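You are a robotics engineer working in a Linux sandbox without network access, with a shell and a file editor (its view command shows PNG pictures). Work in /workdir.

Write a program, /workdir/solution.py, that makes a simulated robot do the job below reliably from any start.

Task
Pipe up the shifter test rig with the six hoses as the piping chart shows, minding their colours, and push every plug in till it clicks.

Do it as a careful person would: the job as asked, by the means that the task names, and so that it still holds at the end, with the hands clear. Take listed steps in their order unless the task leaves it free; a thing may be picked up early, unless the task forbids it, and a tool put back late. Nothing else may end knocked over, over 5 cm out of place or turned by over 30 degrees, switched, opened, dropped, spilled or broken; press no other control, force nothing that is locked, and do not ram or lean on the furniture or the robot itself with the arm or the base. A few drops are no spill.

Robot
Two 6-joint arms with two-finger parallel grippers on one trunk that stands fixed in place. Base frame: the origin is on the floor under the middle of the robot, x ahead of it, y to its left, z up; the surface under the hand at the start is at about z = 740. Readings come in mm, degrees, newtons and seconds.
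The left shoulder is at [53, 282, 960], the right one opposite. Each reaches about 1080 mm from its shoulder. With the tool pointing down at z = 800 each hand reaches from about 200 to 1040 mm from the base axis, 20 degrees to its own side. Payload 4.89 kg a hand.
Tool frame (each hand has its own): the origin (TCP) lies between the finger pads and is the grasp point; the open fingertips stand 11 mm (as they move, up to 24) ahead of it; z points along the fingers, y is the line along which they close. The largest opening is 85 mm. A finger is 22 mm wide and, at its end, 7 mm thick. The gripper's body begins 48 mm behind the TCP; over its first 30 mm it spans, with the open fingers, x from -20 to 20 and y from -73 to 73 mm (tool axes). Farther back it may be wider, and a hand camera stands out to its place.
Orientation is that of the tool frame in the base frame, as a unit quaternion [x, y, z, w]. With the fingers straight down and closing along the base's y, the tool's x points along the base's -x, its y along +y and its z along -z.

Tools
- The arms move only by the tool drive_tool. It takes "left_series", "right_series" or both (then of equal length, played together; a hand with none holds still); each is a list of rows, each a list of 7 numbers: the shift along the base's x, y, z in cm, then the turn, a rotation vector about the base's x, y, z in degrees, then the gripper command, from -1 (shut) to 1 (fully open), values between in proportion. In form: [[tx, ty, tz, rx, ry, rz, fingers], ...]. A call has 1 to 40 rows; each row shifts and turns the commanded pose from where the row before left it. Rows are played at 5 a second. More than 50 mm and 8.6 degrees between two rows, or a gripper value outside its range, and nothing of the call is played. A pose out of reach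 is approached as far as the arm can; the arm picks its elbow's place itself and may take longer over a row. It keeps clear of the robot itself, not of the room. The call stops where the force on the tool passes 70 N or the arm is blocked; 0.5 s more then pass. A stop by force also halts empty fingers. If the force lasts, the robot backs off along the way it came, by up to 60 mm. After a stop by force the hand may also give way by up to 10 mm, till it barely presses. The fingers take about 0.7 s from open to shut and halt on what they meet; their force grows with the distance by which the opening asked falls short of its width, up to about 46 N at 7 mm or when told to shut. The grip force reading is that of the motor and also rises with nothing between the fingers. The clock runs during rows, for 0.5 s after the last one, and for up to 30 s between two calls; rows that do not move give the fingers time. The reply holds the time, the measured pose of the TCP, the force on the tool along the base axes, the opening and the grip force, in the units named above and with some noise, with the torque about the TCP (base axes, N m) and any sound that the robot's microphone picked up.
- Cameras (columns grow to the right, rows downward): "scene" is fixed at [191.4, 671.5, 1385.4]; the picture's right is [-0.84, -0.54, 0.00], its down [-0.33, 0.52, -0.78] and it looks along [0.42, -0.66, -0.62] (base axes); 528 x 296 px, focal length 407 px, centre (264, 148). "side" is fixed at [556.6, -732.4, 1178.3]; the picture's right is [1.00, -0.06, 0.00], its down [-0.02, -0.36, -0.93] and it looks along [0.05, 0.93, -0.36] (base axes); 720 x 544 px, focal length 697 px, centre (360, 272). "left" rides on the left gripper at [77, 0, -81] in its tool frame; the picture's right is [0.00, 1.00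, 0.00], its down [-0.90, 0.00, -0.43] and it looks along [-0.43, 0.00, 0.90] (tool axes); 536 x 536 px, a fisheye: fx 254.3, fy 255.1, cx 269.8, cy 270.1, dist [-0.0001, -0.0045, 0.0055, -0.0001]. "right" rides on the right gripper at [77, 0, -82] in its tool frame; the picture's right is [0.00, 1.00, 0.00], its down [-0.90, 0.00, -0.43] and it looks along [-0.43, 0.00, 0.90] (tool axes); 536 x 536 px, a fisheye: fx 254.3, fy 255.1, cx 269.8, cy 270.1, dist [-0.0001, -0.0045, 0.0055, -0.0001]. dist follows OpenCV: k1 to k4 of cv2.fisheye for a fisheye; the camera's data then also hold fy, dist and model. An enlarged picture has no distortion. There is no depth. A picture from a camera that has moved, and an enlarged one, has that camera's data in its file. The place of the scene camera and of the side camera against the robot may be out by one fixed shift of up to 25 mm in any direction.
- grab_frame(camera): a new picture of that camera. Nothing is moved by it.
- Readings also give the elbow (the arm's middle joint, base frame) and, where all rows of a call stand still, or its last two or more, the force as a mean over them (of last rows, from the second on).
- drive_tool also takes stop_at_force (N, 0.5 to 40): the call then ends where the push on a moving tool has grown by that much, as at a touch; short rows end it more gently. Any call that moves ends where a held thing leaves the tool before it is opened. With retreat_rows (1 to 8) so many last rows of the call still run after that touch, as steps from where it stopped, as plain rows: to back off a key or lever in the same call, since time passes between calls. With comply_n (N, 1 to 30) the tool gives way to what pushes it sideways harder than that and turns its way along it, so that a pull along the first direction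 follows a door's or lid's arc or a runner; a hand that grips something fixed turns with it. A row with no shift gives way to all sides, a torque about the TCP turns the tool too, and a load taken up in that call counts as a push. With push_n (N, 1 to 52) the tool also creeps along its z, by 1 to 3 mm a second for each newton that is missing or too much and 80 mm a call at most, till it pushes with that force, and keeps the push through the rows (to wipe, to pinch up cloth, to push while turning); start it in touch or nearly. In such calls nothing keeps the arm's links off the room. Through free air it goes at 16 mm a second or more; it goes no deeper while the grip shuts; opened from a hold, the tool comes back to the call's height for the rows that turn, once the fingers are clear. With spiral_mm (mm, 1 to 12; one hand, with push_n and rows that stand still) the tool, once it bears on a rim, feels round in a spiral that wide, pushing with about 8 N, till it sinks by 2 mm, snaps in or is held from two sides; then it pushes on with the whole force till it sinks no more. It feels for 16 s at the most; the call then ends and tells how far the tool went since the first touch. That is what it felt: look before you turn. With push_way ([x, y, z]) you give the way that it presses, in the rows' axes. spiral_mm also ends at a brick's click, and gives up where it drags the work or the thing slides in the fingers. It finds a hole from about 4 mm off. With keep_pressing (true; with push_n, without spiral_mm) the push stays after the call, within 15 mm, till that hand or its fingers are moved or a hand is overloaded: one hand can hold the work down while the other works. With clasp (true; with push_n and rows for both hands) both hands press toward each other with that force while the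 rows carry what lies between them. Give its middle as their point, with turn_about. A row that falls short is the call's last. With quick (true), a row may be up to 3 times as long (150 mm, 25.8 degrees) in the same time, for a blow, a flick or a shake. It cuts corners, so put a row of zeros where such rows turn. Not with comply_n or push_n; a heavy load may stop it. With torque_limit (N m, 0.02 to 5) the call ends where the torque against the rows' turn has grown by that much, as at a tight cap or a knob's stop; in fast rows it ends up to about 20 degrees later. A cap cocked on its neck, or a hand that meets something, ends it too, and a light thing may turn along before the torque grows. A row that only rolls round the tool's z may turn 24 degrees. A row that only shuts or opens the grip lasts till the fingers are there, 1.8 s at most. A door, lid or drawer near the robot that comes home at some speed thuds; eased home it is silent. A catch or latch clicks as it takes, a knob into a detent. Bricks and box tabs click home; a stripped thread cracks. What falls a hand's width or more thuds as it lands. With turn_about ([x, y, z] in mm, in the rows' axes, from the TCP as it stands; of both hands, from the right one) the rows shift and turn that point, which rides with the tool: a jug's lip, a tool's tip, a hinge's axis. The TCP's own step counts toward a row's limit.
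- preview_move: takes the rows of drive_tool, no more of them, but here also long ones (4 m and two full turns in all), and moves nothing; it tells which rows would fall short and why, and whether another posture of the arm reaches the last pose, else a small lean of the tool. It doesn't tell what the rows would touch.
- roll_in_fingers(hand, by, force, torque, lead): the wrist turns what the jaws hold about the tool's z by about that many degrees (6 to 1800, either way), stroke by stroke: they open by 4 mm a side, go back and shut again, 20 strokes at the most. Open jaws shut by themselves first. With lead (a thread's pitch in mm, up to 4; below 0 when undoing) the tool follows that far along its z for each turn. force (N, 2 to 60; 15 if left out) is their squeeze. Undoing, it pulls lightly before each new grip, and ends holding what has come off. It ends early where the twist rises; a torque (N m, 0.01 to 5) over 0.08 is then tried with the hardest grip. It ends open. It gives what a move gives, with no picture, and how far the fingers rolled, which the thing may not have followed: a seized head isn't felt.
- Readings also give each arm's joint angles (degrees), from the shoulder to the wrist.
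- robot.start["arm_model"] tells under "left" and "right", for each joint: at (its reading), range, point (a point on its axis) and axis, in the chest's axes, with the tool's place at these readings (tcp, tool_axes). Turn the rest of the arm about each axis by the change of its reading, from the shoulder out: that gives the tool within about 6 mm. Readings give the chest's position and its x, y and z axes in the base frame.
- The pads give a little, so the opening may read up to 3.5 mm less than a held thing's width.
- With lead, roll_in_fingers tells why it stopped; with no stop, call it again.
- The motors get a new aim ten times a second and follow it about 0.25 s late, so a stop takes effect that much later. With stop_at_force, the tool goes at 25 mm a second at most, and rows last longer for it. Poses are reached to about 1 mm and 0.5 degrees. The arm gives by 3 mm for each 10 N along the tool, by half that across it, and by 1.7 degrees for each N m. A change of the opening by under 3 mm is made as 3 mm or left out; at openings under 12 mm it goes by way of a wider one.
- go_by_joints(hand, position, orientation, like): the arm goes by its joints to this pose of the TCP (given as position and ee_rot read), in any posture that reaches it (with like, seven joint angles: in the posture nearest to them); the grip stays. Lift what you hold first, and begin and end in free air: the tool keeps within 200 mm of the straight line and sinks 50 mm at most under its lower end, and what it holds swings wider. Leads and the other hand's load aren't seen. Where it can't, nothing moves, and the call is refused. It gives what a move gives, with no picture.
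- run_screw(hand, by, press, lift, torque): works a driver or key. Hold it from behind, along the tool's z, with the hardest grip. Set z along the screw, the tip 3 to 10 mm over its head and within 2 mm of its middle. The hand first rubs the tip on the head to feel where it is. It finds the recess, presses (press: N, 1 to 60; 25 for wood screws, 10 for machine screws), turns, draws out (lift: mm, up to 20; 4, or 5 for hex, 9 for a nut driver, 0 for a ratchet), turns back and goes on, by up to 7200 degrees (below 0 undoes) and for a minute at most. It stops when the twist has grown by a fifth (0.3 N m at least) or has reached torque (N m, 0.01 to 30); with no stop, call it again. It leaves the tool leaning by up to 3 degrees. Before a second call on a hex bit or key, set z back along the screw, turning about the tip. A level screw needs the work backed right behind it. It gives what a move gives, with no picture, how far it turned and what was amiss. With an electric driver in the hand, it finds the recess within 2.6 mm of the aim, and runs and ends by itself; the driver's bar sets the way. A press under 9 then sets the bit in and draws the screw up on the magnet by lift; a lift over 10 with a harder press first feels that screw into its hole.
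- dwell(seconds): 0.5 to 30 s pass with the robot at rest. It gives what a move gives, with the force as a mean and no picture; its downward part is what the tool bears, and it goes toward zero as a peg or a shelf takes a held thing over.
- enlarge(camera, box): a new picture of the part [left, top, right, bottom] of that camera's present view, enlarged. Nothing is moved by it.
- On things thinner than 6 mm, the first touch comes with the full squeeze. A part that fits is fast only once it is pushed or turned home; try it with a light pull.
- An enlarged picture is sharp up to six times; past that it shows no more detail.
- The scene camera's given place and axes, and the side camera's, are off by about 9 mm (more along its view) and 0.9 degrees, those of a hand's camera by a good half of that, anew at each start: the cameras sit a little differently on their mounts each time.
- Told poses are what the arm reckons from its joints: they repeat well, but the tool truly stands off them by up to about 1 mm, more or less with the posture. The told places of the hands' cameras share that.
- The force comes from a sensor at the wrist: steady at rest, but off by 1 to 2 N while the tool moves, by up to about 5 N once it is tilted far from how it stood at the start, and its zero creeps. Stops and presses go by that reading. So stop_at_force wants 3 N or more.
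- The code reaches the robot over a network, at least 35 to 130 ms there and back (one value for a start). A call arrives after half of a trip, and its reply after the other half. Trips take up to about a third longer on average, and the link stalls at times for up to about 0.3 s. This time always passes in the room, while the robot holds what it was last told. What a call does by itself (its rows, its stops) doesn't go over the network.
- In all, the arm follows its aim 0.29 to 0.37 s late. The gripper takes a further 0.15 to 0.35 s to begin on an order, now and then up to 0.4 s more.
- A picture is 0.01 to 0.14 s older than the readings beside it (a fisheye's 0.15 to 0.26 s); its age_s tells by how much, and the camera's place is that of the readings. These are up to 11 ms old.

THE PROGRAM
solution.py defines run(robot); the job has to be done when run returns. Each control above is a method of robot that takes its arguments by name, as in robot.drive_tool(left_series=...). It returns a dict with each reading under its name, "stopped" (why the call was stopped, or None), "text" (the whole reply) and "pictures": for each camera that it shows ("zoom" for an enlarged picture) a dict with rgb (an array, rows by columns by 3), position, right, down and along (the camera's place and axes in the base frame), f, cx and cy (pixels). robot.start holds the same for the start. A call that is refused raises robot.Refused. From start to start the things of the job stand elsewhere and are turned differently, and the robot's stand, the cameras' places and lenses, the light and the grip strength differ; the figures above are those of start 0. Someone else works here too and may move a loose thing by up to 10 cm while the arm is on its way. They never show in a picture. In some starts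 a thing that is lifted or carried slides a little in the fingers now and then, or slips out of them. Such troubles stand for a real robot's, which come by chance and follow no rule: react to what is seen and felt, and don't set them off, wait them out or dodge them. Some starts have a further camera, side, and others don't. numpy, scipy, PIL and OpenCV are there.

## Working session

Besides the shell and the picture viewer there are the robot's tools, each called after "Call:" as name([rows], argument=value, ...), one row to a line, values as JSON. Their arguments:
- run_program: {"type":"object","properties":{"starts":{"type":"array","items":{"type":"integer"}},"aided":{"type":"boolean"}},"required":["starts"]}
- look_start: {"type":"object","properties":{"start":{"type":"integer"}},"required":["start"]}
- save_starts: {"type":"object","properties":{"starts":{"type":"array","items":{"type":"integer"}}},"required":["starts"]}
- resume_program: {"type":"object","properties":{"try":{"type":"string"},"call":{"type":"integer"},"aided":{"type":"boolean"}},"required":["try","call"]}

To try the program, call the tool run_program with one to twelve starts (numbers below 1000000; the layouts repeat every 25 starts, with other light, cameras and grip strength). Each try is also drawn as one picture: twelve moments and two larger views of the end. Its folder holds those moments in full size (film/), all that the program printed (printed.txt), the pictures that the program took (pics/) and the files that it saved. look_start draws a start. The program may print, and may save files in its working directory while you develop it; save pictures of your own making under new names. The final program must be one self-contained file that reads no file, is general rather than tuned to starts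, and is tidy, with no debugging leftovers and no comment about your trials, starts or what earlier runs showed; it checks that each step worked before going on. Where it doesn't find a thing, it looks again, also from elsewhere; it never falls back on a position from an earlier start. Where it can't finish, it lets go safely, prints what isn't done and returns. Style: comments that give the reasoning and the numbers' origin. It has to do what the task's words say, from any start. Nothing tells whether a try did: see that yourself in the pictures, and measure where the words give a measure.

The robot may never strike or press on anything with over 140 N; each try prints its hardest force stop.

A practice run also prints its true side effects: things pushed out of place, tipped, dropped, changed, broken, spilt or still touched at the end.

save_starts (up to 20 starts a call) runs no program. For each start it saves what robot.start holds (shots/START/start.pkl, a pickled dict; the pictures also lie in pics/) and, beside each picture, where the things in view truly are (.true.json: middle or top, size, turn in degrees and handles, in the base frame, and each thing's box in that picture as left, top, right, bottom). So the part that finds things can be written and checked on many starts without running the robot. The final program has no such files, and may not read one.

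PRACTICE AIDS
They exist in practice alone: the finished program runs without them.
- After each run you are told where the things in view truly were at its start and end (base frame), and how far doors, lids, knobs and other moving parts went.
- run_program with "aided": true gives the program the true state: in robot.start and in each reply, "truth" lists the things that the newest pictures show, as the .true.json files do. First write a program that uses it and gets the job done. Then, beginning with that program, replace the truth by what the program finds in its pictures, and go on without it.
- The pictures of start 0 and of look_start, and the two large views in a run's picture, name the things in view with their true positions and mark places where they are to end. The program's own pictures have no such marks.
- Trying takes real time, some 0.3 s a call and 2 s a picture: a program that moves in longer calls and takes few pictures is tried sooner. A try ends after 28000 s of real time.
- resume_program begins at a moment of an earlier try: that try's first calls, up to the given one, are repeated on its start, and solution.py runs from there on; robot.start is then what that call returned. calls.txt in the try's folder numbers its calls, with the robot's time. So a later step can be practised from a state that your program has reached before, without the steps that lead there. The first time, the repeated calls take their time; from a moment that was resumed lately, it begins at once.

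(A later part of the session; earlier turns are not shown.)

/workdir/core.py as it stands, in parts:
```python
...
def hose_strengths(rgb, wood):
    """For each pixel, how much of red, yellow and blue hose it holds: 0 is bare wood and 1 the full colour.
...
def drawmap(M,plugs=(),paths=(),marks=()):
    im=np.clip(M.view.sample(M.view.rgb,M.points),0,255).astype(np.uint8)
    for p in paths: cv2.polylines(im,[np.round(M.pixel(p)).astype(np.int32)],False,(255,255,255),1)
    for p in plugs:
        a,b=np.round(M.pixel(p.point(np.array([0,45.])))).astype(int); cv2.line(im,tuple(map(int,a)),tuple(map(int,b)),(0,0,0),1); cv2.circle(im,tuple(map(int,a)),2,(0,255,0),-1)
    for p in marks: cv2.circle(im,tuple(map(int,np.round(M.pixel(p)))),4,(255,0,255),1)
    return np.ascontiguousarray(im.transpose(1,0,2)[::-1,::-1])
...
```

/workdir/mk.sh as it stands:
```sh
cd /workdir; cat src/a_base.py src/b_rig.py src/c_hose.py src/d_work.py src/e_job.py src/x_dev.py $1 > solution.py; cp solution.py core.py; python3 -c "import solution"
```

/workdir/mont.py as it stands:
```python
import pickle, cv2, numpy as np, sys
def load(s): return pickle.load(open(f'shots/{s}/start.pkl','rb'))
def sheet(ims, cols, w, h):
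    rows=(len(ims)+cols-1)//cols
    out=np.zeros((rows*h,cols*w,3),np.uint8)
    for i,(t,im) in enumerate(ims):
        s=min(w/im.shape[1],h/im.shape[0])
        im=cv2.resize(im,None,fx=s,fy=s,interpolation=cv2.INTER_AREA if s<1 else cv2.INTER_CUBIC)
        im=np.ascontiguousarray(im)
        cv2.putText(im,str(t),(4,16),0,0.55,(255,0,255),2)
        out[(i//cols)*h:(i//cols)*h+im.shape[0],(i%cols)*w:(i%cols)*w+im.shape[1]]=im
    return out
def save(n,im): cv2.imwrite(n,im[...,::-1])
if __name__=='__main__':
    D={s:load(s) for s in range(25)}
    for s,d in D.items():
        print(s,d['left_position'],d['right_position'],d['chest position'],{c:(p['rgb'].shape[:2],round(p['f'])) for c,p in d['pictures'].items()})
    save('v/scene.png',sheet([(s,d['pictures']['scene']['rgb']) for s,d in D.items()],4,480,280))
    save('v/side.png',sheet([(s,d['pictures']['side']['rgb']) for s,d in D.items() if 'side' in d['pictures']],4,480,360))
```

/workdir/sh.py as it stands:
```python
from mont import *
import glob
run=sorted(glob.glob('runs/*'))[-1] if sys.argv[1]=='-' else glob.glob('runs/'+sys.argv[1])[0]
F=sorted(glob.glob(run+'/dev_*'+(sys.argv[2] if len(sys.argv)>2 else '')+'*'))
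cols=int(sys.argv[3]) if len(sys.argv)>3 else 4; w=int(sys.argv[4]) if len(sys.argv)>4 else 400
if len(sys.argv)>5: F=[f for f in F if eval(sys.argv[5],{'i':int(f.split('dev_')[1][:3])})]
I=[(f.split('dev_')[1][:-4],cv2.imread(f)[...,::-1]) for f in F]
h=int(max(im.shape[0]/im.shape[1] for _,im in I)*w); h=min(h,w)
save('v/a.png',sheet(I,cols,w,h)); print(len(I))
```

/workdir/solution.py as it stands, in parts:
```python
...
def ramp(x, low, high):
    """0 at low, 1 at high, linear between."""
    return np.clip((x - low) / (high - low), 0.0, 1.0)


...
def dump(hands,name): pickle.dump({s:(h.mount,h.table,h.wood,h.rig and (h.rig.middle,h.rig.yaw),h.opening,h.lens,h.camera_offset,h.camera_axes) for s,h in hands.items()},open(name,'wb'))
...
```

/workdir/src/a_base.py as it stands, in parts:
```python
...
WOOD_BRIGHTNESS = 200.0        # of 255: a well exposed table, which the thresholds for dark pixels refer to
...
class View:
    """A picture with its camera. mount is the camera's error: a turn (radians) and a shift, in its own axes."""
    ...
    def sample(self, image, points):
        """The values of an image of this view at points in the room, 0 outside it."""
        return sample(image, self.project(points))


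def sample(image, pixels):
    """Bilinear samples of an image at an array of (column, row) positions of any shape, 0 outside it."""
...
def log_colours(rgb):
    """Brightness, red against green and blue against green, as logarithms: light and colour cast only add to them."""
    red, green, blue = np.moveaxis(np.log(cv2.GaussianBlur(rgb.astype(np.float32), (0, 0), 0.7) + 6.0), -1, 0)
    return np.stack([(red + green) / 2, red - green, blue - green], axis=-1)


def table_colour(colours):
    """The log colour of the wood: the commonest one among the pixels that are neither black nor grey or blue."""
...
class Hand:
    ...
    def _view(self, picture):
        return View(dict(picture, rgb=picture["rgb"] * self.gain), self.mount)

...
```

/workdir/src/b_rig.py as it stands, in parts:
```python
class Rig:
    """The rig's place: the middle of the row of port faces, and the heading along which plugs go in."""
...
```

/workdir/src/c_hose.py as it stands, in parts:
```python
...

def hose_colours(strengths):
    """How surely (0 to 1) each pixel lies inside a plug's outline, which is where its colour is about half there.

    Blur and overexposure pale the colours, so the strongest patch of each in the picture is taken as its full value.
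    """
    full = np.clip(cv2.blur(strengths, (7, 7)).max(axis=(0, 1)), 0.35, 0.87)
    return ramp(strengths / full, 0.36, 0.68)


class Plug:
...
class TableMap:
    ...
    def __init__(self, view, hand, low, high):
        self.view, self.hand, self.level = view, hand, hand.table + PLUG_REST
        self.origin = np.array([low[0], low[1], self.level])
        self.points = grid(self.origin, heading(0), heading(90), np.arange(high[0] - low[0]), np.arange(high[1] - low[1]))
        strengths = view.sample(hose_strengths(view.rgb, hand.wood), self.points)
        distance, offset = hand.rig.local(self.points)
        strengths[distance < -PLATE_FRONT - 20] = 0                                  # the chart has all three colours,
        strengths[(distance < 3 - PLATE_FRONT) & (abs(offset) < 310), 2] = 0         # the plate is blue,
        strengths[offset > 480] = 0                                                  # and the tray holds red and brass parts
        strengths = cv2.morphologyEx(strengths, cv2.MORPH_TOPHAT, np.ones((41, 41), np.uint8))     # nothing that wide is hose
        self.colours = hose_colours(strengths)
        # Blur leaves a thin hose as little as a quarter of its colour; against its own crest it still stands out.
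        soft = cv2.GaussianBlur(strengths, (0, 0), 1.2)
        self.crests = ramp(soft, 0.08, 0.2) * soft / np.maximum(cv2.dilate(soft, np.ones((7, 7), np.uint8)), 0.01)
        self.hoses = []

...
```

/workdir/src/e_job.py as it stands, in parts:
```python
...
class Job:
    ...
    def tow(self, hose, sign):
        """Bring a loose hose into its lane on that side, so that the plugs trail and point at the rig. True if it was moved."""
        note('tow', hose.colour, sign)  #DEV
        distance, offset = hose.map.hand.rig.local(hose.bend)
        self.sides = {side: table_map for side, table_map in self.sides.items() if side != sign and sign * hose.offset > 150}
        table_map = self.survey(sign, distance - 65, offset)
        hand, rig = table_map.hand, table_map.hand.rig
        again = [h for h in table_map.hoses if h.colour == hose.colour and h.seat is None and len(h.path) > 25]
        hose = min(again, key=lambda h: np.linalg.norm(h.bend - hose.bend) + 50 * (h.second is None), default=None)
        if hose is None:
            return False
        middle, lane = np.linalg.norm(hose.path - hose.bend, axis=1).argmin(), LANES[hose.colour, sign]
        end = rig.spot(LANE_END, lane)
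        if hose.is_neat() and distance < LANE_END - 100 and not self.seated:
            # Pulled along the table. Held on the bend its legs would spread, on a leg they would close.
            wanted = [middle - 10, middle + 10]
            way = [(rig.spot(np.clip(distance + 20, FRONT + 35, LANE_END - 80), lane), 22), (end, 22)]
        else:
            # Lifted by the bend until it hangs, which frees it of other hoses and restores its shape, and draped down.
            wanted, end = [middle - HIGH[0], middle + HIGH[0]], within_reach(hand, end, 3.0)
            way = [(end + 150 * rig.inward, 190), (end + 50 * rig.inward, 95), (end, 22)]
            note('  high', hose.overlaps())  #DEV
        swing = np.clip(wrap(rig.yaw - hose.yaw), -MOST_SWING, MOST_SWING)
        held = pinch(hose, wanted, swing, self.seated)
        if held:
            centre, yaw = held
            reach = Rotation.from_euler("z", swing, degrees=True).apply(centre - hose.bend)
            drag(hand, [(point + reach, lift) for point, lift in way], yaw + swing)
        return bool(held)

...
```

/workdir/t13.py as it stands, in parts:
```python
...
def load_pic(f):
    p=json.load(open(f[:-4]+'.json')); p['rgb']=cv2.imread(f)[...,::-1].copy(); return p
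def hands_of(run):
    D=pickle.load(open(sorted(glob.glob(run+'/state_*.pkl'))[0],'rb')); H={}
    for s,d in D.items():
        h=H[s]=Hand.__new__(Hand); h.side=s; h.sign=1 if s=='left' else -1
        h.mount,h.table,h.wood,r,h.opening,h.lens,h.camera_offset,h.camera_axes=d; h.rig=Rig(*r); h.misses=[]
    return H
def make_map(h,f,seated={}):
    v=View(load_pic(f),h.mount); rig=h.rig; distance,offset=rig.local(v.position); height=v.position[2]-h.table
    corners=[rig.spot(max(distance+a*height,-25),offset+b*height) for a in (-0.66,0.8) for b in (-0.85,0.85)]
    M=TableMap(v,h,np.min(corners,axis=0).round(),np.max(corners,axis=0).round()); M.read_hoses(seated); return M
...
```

```bash
cd /workdir && for k in 0 2 3 4; do echo "== $k"; grep -H "RESULT $k" runs/026*/log.txt | sed -e 's/runs.026_start//; s/.log.txt: *[0-9]* RESULT . / /; s/yellow/y/; s/red/r/; s/blue/b/; s/ m-\?[0-9]* n[0-9]* y[-0-9,]* \([a-zA-Z]*\) ->/ ->/; s/overlap/ov/' | tr '\n' ';'; echo; done; grep -h calib runs/026*/log.txt | cut -c1-120
```

```text
== 0
139 r 1 w64 -> w113 m-9 n266 y0,-20 neat;139 y -1 w84 -> w35 m51 n218 y20,10 neat;139 y 1 lost -> lost;139 b -1 w59 -> w67 m3 n287 y10,0 neat;163 y 1 w68 -> w18 m-61 n210 y-20,-20 ov;163 b -1 w51 -> w105 m-1 n260 y-10,10 neat;163 b 1 w84 -> w113 m4 n261 y-10,10 neat;163 r -1 w152 -> w161 m15 n272 y0,40 ov;174 b 1 w57 -> w113 m15 n262 y0,20 neat;174 r -1 w121 -> w117 m13 n268 y0,20 neat;174 r 1 w74 -> w124 m-13 n276 y10,-20 ov;174 y -1 w82 -> w126 m-9 n268 y0,-20 neat;27 b 1 w67 -> w101 m-3 n264 y-10,0 neat;27 r -1 w91 -> w125 m-1 n265 y-10,10 neat;27 r 1 w150 -> w153 m6 n276 y-10,20 ov;27 y -1 w119 -> w158 m5 n269 y20,-20 neat;
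== 2
139 y 1 w36 -> lost;139 b -1 w-6 -> w16 m34 n287 y60,110 ov;139 r -1 w147 -> w138 m18 n267 y0,20 neat;163 b 1 w63 -> w92 m-13 n259 y0,-10 neat;163 r -1 w84 -> w152 m-2 n276 y30,0 neat;163 r 1 w67 -> w73 m30 n261 y20,20 neat;163 y -1 w-35 -> w-30 m-8 n199 y-10,-10 NOT;174 r -1 w81 -> w144 m14 n269 y-10,30 ov;174 r 1 w92 -> w94 m1 n276 y-10,10 neat;174 y -1 w-17 -> w81 m-16 n260 y-10,-10 neat;174 y 1 w169 -> w177 m23 n270 y-10,30 NOT;174 b -1 w98 -> w140 m11 n273 y-10,20 ov;27 r -1 w54 -> w91 m18 n262 y0,10 neat;27 r 1 w91 -> w146 m6 n274 y-10,10 ov;27 y -1 w61 -> w120 m-13 n267 y0,-20 neat;27 y 1 w70 -> lost;27 b -1 w79 -> w118 m15 n264 y20,0 neat;
== 3
139 r -1 lost -> w146 m-8 n271 y10,-20 neat;139 r 1 w117 -> w191 m18 n268 y-20,30 ov;139 y -1 w-4 -> w157 m38 n219 y30,-10 ov;163 r -1 w75 -> w86 m32 n263 y20,30 neat;163 r 1 w43 -> w66 m21 n259 y10,10 neat;163 y -1 lost -> w-30 m-7 n199 y-10,-10 NOT;163 y 1 w-30 -> w59 m-54 n221 y-20,-20 ov;163 b -1 w167 -> w158 m49 n259 y30,0 ov;174 r 1 w119 -> w91 m7 n271 y10,-10 neat;174 y -1 w31 -> lost;174 y 1 w114 -> w169 m1 n280 y-20,30 ov;174 b -1 w112 -> w106 m-11 n271 y0,-10 neat;174 b 1 w105 -> w141 m-2 n266 y-20,0 neat;27 r 1 w61 -> w92 m-34 n261 y-10,-20 neat;27 y -1 w62 -> w64 m-50 n262 y-20,-20 neat;27 y 1 w-36 -> w76 m-11 n255 y-10,0 ov;27 b -1 w54 -> w80 m24 n262 y10,10 neat;27 b 1 w66 -> w149 m-17 n270 y0,-20 neat;
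== 4
139 r -1 w60 -> lost;139 r 1 w113 -> w116 m-35 n265 y-10,-30 neat;139 y -1 w35 -> lost;139 y 1 lost -> lost;139 b -1 w63 -> w-61 m-57 n323 y-60,-80 ov;163 r 1 w66 -> w44 m55 n270 y20,30 neat;163 y -1 w33 -> lost;163 y 1 w18 -> w-29 m47 n223 y10,50 NOT;163 b -1 w106 -> w149 m13 n271 y-10,20 ov;163 b 1 w113 -> w124 m39 n261 y10,30 neat;174 y 1 w113 -> w112 m43 n259 y10,30 neat;174 b -1 w114 -> w123 m30 n268 y0,30 ov;174 b 1 w117 -> w108 m47 n261 y30,10 neat;174 r -1 w102 -> w147 m-19 n271 y-20,10 neat;27 y 1 w69 -> lost;27 b -1 w84 -> w54 m34 n265 y10,20 neat;27 b 1 w102 -> w81 m32 n265 y10,10 neat;27 r -1 w101 -> w149 m32 n265 y0,30 ov;
  31 calibrated left 739.7 [736.   -3.1 783.7] 0.1 [ 1.5 -6.  12.6] 0.2 [6, 6, 6, 4, 5]
  63 calibrated right 740.0 [735.2  -2.  784. ] -0.0 [0.2 6.  2.8] 0.2 [7, 5, 6, 4, 5]
  31 calibrated left 740.0 [733.6  -2.6 784. ] 0.4 [ 1.6 -1.1  6.5] 0.1 [6, 6, 6, 4, 5]
  64 calibrated right 740.0 [734.7  -3.8 784. ] -0.0 [-2.   4.  11.5] 0.2 [7, 6, 6, 4, 5]
  31 calibrated left 739.6 [785.2 -50.6 783.6] 0.1 [-1.9  2.2  2.1] 0.0 [7, 6, 5, 4, 5]
  64 calibrated right 739.9 [783.7 -52.1 783.9] 0.1 [-5.5 -2.4  3.3] 0.1 [6, 6, 6, 4, 5]
  31 calibrated left 740.0 [784.4  48.2 784. ] 0.1 [-4.  -0.5  9.4] 0.0 [6, 7, 5, 4, 5]
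  64 calibrated right 739.6 [784.   46.3 783.6] -0.1 [-1.6 -5.   0.6] 0.2 [7, 6, 6, 4, 5]
```

```bash
cd /workdir && python3 - <<'P'
import re,glob
from mont import *
ims=[]
for run in sorted(glob.glob('runs/026*')):
    last=None
    for l in open(run+'/log.txt'):
        m=re.search(r'pic (\d+) map',l)
        if m: last=int(m.group(1))
        if 'RESULT' in l and l.strip().endswith('lost'):
            ims.append((run[14:]+' '+' '.join(l.split()[3:5])+' %d'%last,cv2.imread('%s/dev_%03d_map.jpg'%(run,last))[...,::-1]))
print(len(ims)); save('v/a.png',sheet(ims[:12],3,560,470))
P
```

```text
9
```

View /workdir/v/a.png

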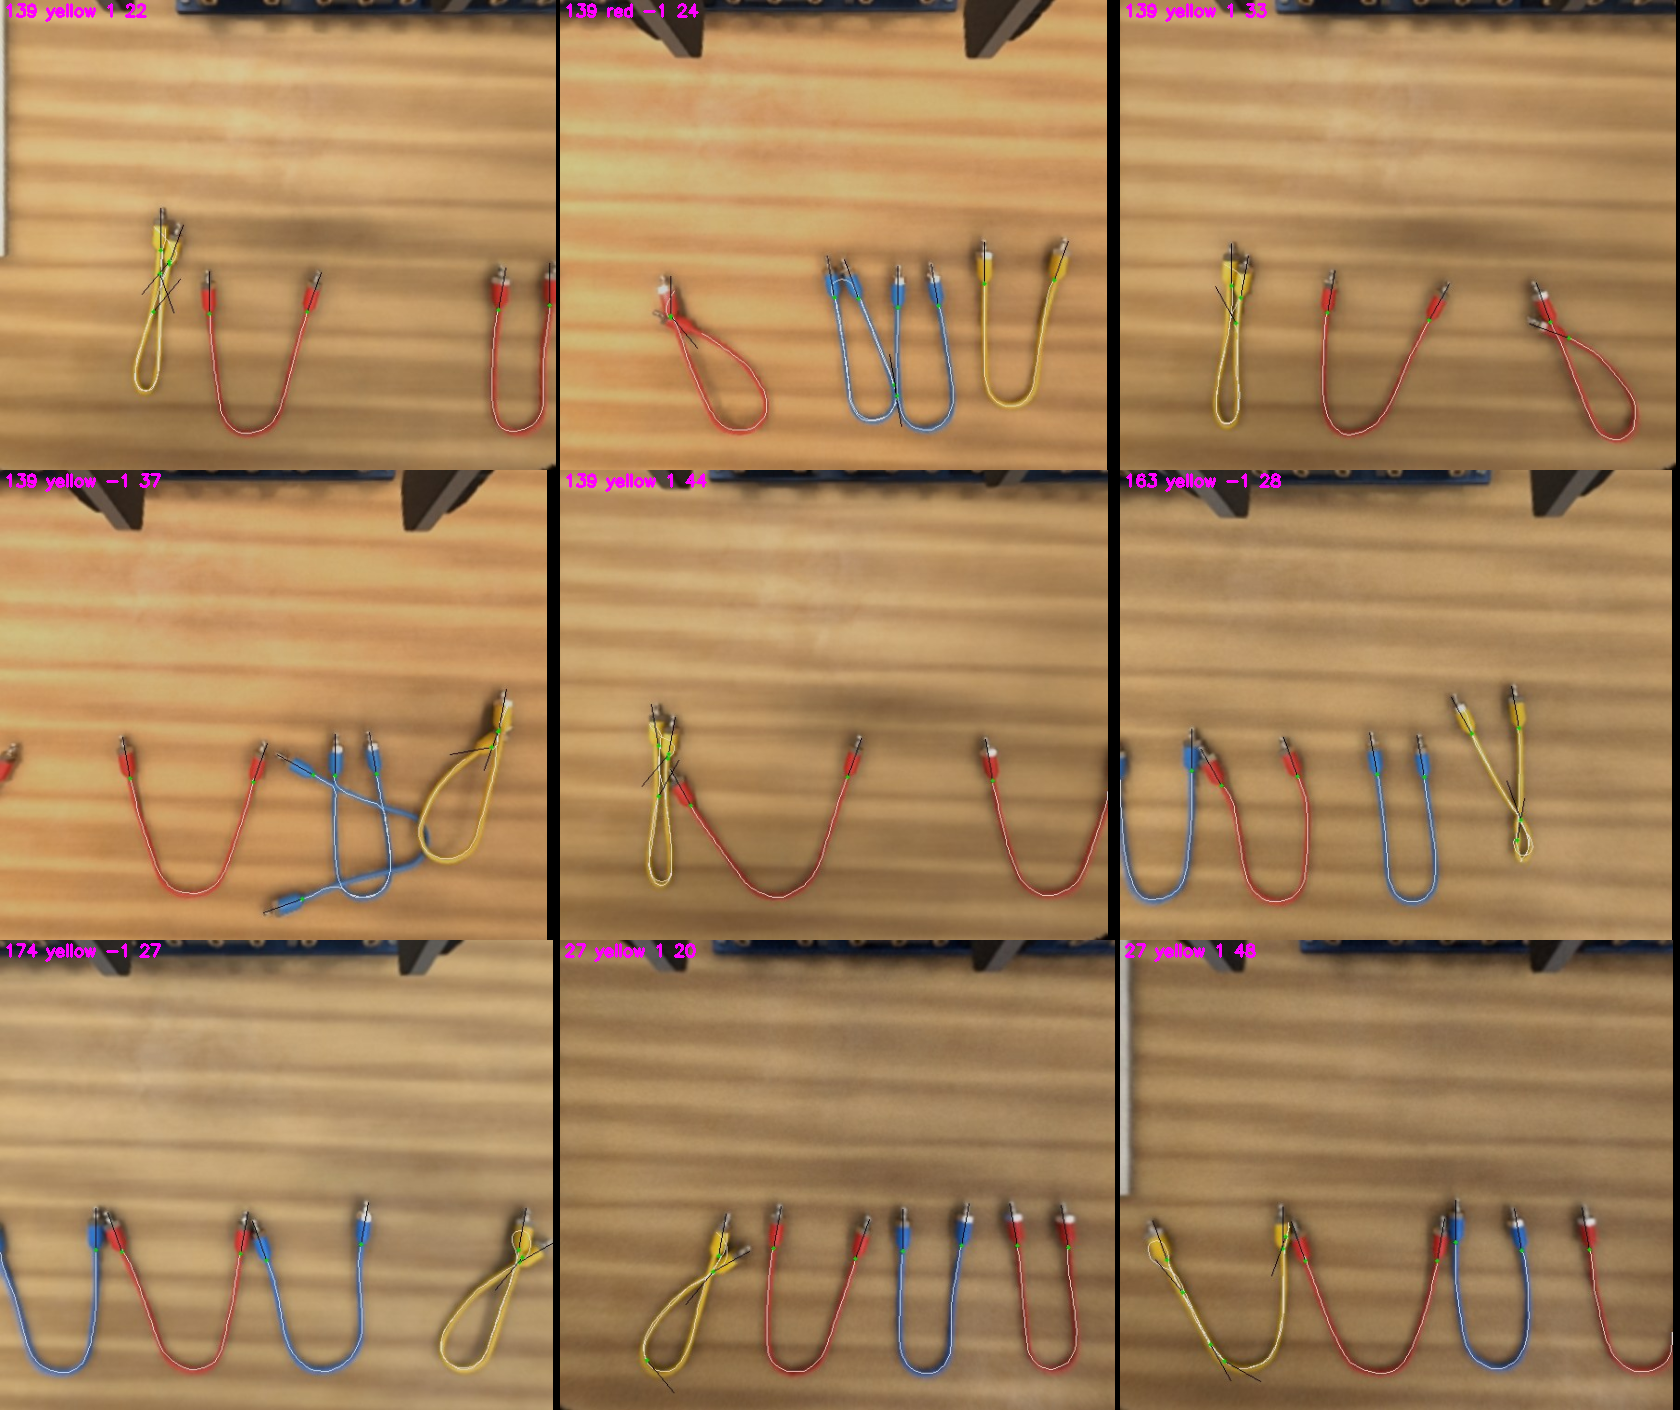

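```bash
cd /workdir && python3 - <<'P'
s=open('t13.py').read()
s=s.replace("h.rig=Rig(*r); h.misses=[]","h.rig=Rig(*r); h.misses=[]\n        first=load_pic(run+'/pics/000_%s.png'%s)['rgb']; h.gain=np.float32(WOOD_BRIGHTNESS/np.exp(table_colour(log_colours(first))[0])); h.wood=table_colour(log_colours(first*h.gain))")
s=s.replace("v=View(load_pic(f),h.mount)","v=h._view(load_pic(f))")
open('t13.py','w').write(s)
P
cat > t19.py <<'P'
from t13 import *
from mont import sheet,save
def map_files(run):
    """dev pic number -> picture file, for runs where every grab_frame is a map or a look from above"""
    F=[f for f in sorted(glob.glob(run+'/pics/*_left.png')+glob.glob(run+'/pics/*_right.png'),key=lambda f:int(f.split('/')[-1].split('_')[0])) if '/000_' not in f]
    out={};i=0
    for l in open(run+'/log.txt'):
        w=l.split()
        if w[1]=='below': i+=1
        if w[1]=='pic' and w[3]=='map':
            if i<len(F): out[int(w[2])]=F[i]
            i+=1
    return out
if __name__=='__main__':
    ims=[]
    for a in sys.argv[1:]:
        r,n=a.split(':'); run='runs/'+r; H=hands_of(run); f=map_files(run)[int(n)]; M=make_map(H['left' if 'left' in f else 'right'],f)
        T=lambda x:np.ascontiguousarray(x.transpose(1,0,2)[::-1,::-1])
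        st=M.view.sample(hose_strengths(M.view.rgb,M.hand.wood),M.points)
        ims+=[(a,drawmap(M,[p for h in M.hoses for p in h.plugs],[h.path for h in M.hoses])),('strength',T(np.clip(st*255,0,255).astype(np.uint8))),('colours',T((M.colours*255).astype(np.uint8)))]
    save('v/a.png',sheet(ims,3,560,470))
P
python3 t19.py 026_start27:48 026_start139:37
```

```text
(no output)
```

View /workdir/v/a.png

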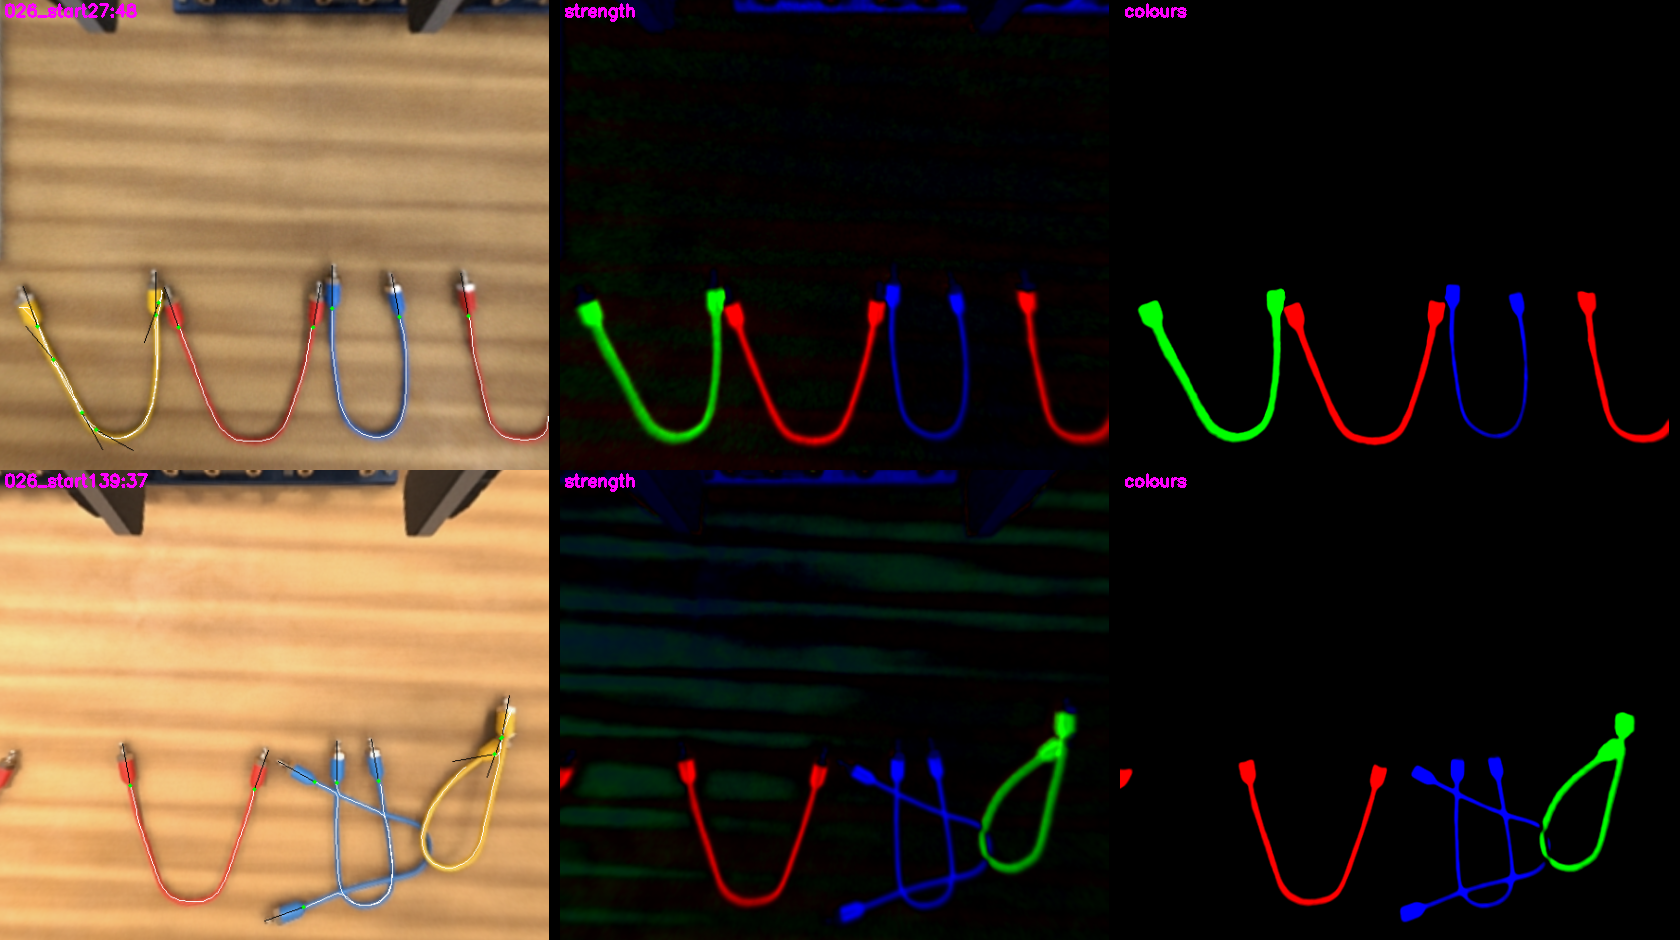

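```bash
cd /workdir && cat > t20.py <<'P'
from t19 import *
import solution, multiprocessing as mp, time
def variant(power):
    def hc(strengths):
        full=np.maximum(cv2.blur(strengths,(7,7)).max(axis=(0,1)),0.35); hc.full=full
        full=np.where(full>0.87,0.87*(full/0.87)**power,full)
        return ramp(strengths/full,0.36,0.68)
    return hc
def items():
    for run in sorted(glob.glob('runs/01[69]*')+glob.glob('runs/02[016]*')):
        F=map_files(run); seated={}
        for l in open(run+'/log.txt'):
            w=l.split()
            if w[1]=='seat' and float(w[-1])>0.5: seated[int(w[3])]=w[2]
            if w[1]=='pic' and w[3]=='map' and int(w[2]) in F and (int(w[2])%4==0 or 'start27' in run and int(w[2])%2==0 or '026' in run and int(w[2])%2==0): yield run,int(w[2]),F[int(w[2])],dict(seated)
HH={}
def work(it):
    run,n,f,seated=it; cv2.setNumThreads(1)
    if run not in HH: HH[run]=hands_of(run)
    out=[]
    for p in (0,0.5,1.0):
        solution.hose_colours=hc=variant(p); M=make_map(HH[run]['left' if 'left' in f else 'right'],f,seated)
        out.append([(h.colour[0],h.seat,len(h.path)*(1 if h.second else -1)) for h in M.hoses])
    return run,n,hc.full,out
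if __name__=='__main__':
    I=list(items()); t=time.time()
    with mp.Pool(2) as p: R=p.map(work,I,chunksize=8)
    pickle.dump(R,open('v/t20.pkl','wb')); print(len(R),time.time()-t)
    print('full pct',np.percentile([r[2] for r in R],[5,50,95,100],axis=0).round(2).T)
    for k in range(3):
        print(k,{c:(sum(h[0]==c and 70<=h[2]<=92 for r in R for h in r[3][k]),sum(h[0]==c and not 70<=h[2]<=92 for r in R for h in r[3][k])) for c in 'ryb'})
P
timeout 3000 python3 t20.py
```

```text
Still running in the background as job /tmp/bash_jobs.1000/594f8e7b975e (pid 6882).
```

```bash
cd /workdir && cat /tmp/bash_jobs.1000/594f8e7b975e/std*; python3 - <<'P'
import pickle
R=pickle.load(open('v/t20.pkl','rb'))
g=lambda o:(sum(70<=h[2]<=92 for h in o),sum(not 70<=h[2]<=92 for h in o))
for run,n,full,out in R:
    G=[g(o) for o in out]
    if G[0][0]>G[1][0] or G[0][0]>G[2][0] or G[1][0]>G[2][0] or G[1][1]>G[0][1]: print(run[5:],n,full.round(1),G)
P
```

```text
474 793.5299220085144
full pct [[0.98 1.14 1.34 1.5 ]
 [0.35 1.17 1.4  1.98]
 [0.35 1.04 1.16 1.26]]
0 {'r': (443, 277), 'y': (304, 165), 'b': (368, 128)}
1 {'r': (444, 245), 'y': (300, 106), 'b': (364, 129)}
2 {'r': (432, 249), 'y': (277, 105), 'b': (365, 123)}
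019_start22 8 [1.2 1.1 1.1] [(2, 3), (2, 3), (1, 4)]
019_start30 16 [1.1 1.3 1. ] [(4, 0), (4, 0), (3, 1)]
019_start30 32 [1.1 1.3 1. ] [(3, 0), (3, 0), (2, 1)]
019_start35 4 [1.1 1.3 1. ] [(3, 1), (3, 1), (2, 2)]
019_start35 12 [1.  1.2 1. ] [(4, 0), (4, 0), (3, 1)]
019_start35 28 [1.2 0.8 0.9] [(2, 0), (2, 0), (1, 1)]
019_start35 32 [1.1 1.2 1. ] [(3, 0), (3, 0), (2, 1)]
019_start35 36 [1.1 1.2 1. ] [(2, 0), (2, 0), (1, 1)]
019_start35 40 [1.  1.2 1. ] [(1, 0), (1, 0), (0, 1)]
020_start11 8 [1.1 0.4 1.1] [(3, 2), (2, 3), (1, 4)]
021_start26 16 [1.1 1.2 1. ] [(4, 0), (4, 0), (3, 1)]
021_start27 16 [1.1 1.2 1.1] [(4, 0), (4, 0), (3, 1)]
021_start27 72 [1.3 1.2 1. ] [(3, 0), (3, 0), (2, 1)]
021_start27 74 [1.3 1.4 0.7] [(1, 1), (1, 1), (0, 1)]
021_start27 82 [1.1 1.2 1. ] [(3, 0), (3, 0), (2, 1)]
021_start27 84 [1.  1.2 1. ] [(3, 0), (3, 0), (2, 1)]
021_start27 94 [1.2 1.1 1. ] [(3, 3), (3, 1), (2, 2)]
021_start27 96 [1.2 1.2 1. ] [(2, 3), (3, 0), (1, 2)]
021_start27 98 [1.2 1.2 1. ] [(1, 4), (3, 0), (1, 2)]
021_start27 102 [1.2 1.2 1. ] [(2, 2), (2, 1), (1, 2)]
021_start29 44 [1.2 1.3 1.2] [(3, 0), (2, 2), (3, 0)]
021_start49 4 [1.  1.7 0.9] [(4, 1), (4, 0), (3, 1)]
021_start49 16 [1.2 1.6 1.1] [(4, 1), (4, 0), (3, 1)]
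021_start49 32 [1.2 1.  0.4] [(2, 1), (2, 0), (1, 1)]
026_start139 6 [1.1 0.8 1.1] [(5, 1), (4, 1), (4, 0)]
026_start139 22 [1.2 1.4 0.4] [(2, 4), (2, 1), (1, 3)]
026_start139 26 [1.1 1.1 1.1] [(4, 2), (3, 3), (3, 2)]
026_start139 30 [1.2 1.3 0.4] [(2, 0), (1, 2), (0, 1)]
026_start139 34 [1.1 0.7 1. ] [(1, 5), (1, 5), (0, 6)]
026_start139 40 [1.2 1.5 0.4] [(2, 1), (2, 1), (1, 2)]
026_start139 42 [1.2 1.4 0.4] [(2, 3), (2, 1), (1, 3)]
026_start139 46 [1.1 1.2 1.1] [(4, 0), (4, 0), (3, 2)]
026_start163 10 [1.1 1.  0.9] [(4, 0), (4, 0), (3, 1)]
026_start163 32 [1.  1.5 1. ] [(3, 0), (2, 1), (2, 1)]
026_start163 40 [1.1 1.3 1. ] [(3, 3), (3, 2), (2, 3)]
026_start174 16 [1.3 1.3 1.1] [(4, 0), (4, 0), (3, 1)]
026_start27 16 [1.1 1.2 1. ] [(4, 0), (4, 0), (3, 1)]
026_start27 20 [1.4 1.9 1.2] [(4, 2), (3, 2), (3, 1)]
026_start27 22 [1.4 2.  1.2] [(4, 2), (3, 2), (3, 1)]
026_start27 30 [1.4 1.9 1.2] [(4, 2), (4, 1), (3, 1)]
026_start27 32 [1.4 1.5 1.2] [(4, 2), (2, 3), (2, 2)]
026_start27 44 [1.5 1.2 1.2] [(4, 3), (3, 1), (3, 1)]
```

```bash
cd /workdir && python3 - <<'P'
def sub(f,a,b):
    s=open('src/'+f).read(); assert s.count(a)==1,(f,a,s.count(a)); open('src/'+f,'w').write(s.replace(a,b))
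sub('c_hose.py','''def hose_colours(strengths):
''','''def hose_colours(strengths, from_afar=False):
''')
sub('c_hose.py','''the strongest patch of each in the picture is taken as its full value.
    """
    full = np.clip(cv2.blur(strengths, (7, 7)).max(axis=(0, 1)), 0.35, 0.87)
    return ramp(strengths / full, 0.36, 0.68)
''','''the strongest patch of each in the picture is taken as its full value.
    Values over 0.87 come from shade. They count only from afar, and only in part, lest a blurred hose pass for a plug.
    """
    full = np.maximum(cv2.blur(strengths, (7, 7)).max(axis=(0, 1)), 0.35)
    return ramp(strengths / np.minimum(full, np.sqrt(0.87 * full) if from_afar else 0.87), 0.36, 0.68)
''')
sub('c_hose.py',"self.colours = hose_colours(strengths)","self.colours = hose_colours(strengths, from_afar=True)")
sub('e_job.py',"middle - HIGH[0], middle + HIGH[0]","middle - 2, middle + 2")
P
sh mk.sh; python3 t19.py 020_start11:8 026_start139:6 026_start163:32 026_start27:32; python3 -c "
import cv2; a=cv2.imread('v/a.png'); import numpy as np
r=[np.hstack([a[i*470:(i+1)*470,:560],a[i*470:(i+1)*470,1120:]]) for i in range(4)]
cv2.imwrite('v/a.png',cv2.resize(np.vstack([np.hstack(r[:2]),np.hstack(r[2:])]),None,fx=0.8,fy=0.8,interpolation=cv2.INTER_AREA))"
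```

```text
(no output)
```

View /workdir/v/a.png

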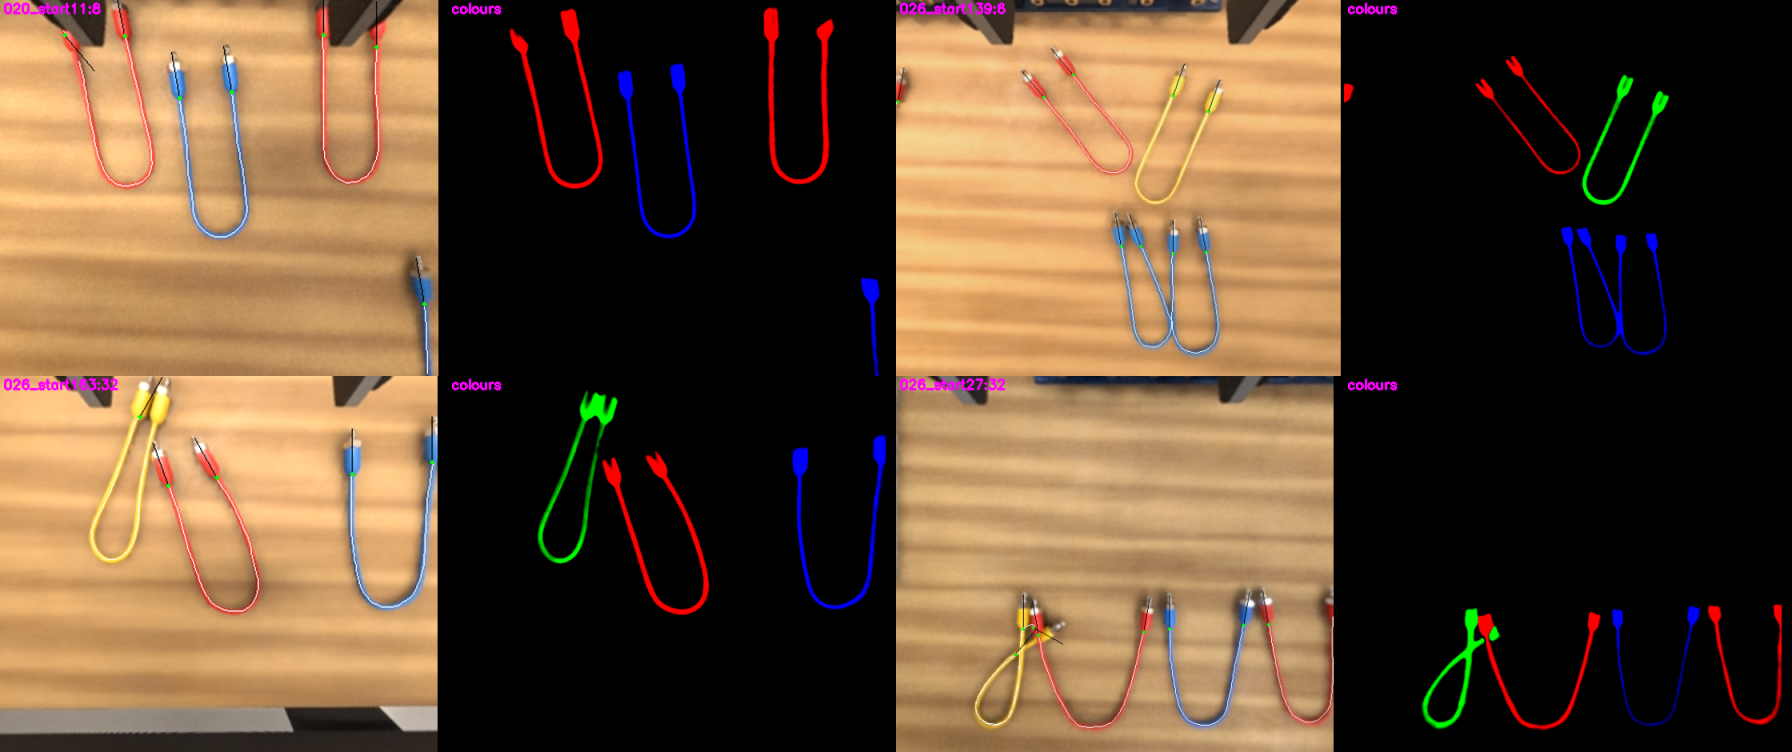

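```bash
cd /workdir && awk '$1>=64 && $1<=200' runs/026_start139/log.txt | sed 's/np.int64//g' | cut -c1-150 | head -40;  python3 sh.py 026_start139 map 3 520 'i<=6'
```

```text
  67   pic 1 map
  67   hoses [('r', None, 78), ('y', None, 78), ('b', None, 78), ('b', None, 77)]
  73   pic 2 map
  73   hoses [('r', None, 77), ('r', None, 78), ('y', None, 76), ('b', None, 77), ('b', None, -37)]
  73 tow blue -1
  80   pic 3 map
  80   hoses [('r', None, 78), ('y', None, 79), ('b', None, 79), ('b', None, 78)]
  80   high True
  80   pinch blue at 37 wanted [(37), (41)] of 78 cost 0.0 yaw -71.3
  88   below -0.5 0.81
  93   lowered [ 446.8 -159.9  764.5] aim-err [-0.  -0.2  0.2] F [ 0.5 -0.1  1. ] gap 16.0  
  95   shut [ 446.9 -159.9  764.5] aim-err [-0.1 -0.2  0.2] F [ 0.6 -0.2  0.4] gap 4.4  
 116   dragged [ 295.7 -226.3  766.6] aim-err [ 0.3 -0.5  0.1] F [0.8 0.4 1.3] gap 4.4  
 122   pic 4 map
 122   hoses [('r', None, 78), ('y', None, 78), ('b', None, 78), ('b', None, 76)]
 122 tow blue -1
 126   pic 5 map
 126   hoses [('r', None, 77), ('y', None, 79), ('b', None, 77), ('b', None, 78)]
 126   pinch blue at 29 wanted [(29), (49)] of 78 cost 0.0 yaw 17.0
 133   below 1.0 0.64
 138   lowered [469.7  45.8 764.7] aim-err [-0.3  0.2  0. ] F [ 0.5 -0.   0.4] gap 16.0  
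 140   shut [469.7  45.8 764.7] aim-err [-0.3  0.2  0. ] F [0.6 0.  0.6] gap 4.4  
 157   dragged [ 322.4 -190.6  766.1] aim-err [-0.4  0.6  0.6] F [ 0.1 -0.1  0.2] gap 4.4  
 163   pic 6 map
 163   hoses [('r', None, 78), ('r', None, -3), ('y', None, 78), ('b', None, 76), ('b', None, 77), ('b', None, 87)]
 170   pic 7 map
 170   hoses [('r', None, 78), ('r', None, -31), ('r', None, -16), ('y', None, 76)]
 170 tow yellow 1
 173   pic 8 map
 173   hoses [('r', None, 79)]
 176   pic 9 map
 176   hoses [('r', None, 78), ('r', None, -23), ('r', None, -7), ('y', None, 77)]
 176 tow yellow -1
 183   pic 10 map
 183   hoses [('r', None, 79), ('y', None, 77), ('b', None, -23), ('b', None, -21), ('b', None, -20), ('b', None, -26)]
 183   pinch yellow at 28 wanted [(28), (48)] of 77 cost 0.0 yaw -33.5
 190   below -1.0 0.67
 195   lowered [ 506.9 -239.8  764.7] aim-err [0.3 0.2 0. ] F [ 0.2 -0.4  0.5] gap 16.0  
 196   shut [ 506.9 -239.8  764.7] aim-err [0.3 0.2 0. ] F [ 0.4 -0.4  0.6] gap 4.4  
6
```

View /workdir/v/a.png

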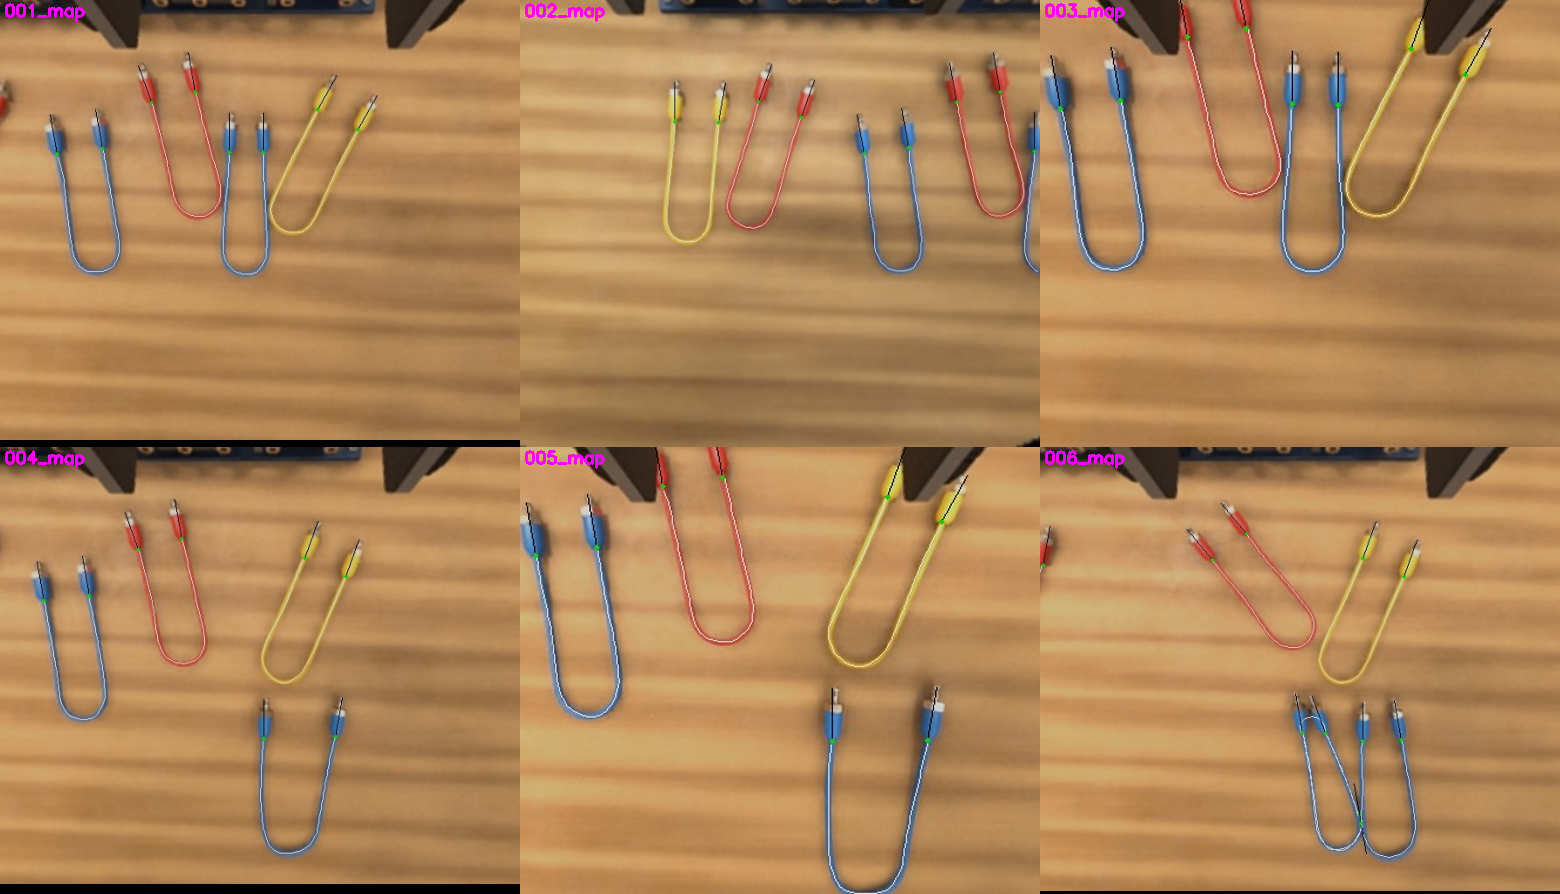

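```bash
cd /workdir && python3 t19.py 026_start139:8; grep -c . /dev/null; python3 - <<'P'
# tows whose close map did not show the hose (no pinch follows)
import glob
for run in sorted(glob.glob('/workdir/runs/01[69]*')+glob.glob('/workdir/runs/02*')):
    L=[l.split() for l in open(run+'/log.txt')]
    for i,w in enumerate(L):
        if w[1]=='tow' and not any(x[1]=='pinch' for x in L[i+1:i+5]): print(run[14:],w[0],w[2:],L[i+1][2],''.join(L[i+2][2:]))
P
```

```text
0
016_start8 123 ['blue', '1'] 6 [('r',None,80),('r',None,-19),('y',None,79),('b',None,-1)]
016_start8 136 ['blue', '1'] 9 [('r',None,80),('r',None,-17),('y',None,-77),('b',None,-1)]
019_start33 120 ['blue', '1'] 6 [('r',None,80),('r',None,-18),('y',None,80),('b',None,-1)]
019_start33 303 ['blue', '-1'] 18 [('r',None,-7),('r',None,-5),('y',None,-11),('b',None,-8),('b',None,-4),('b',None,-6)]
026_start139 170 ['yellow', '1'] 8 [('r',None,79)]
```

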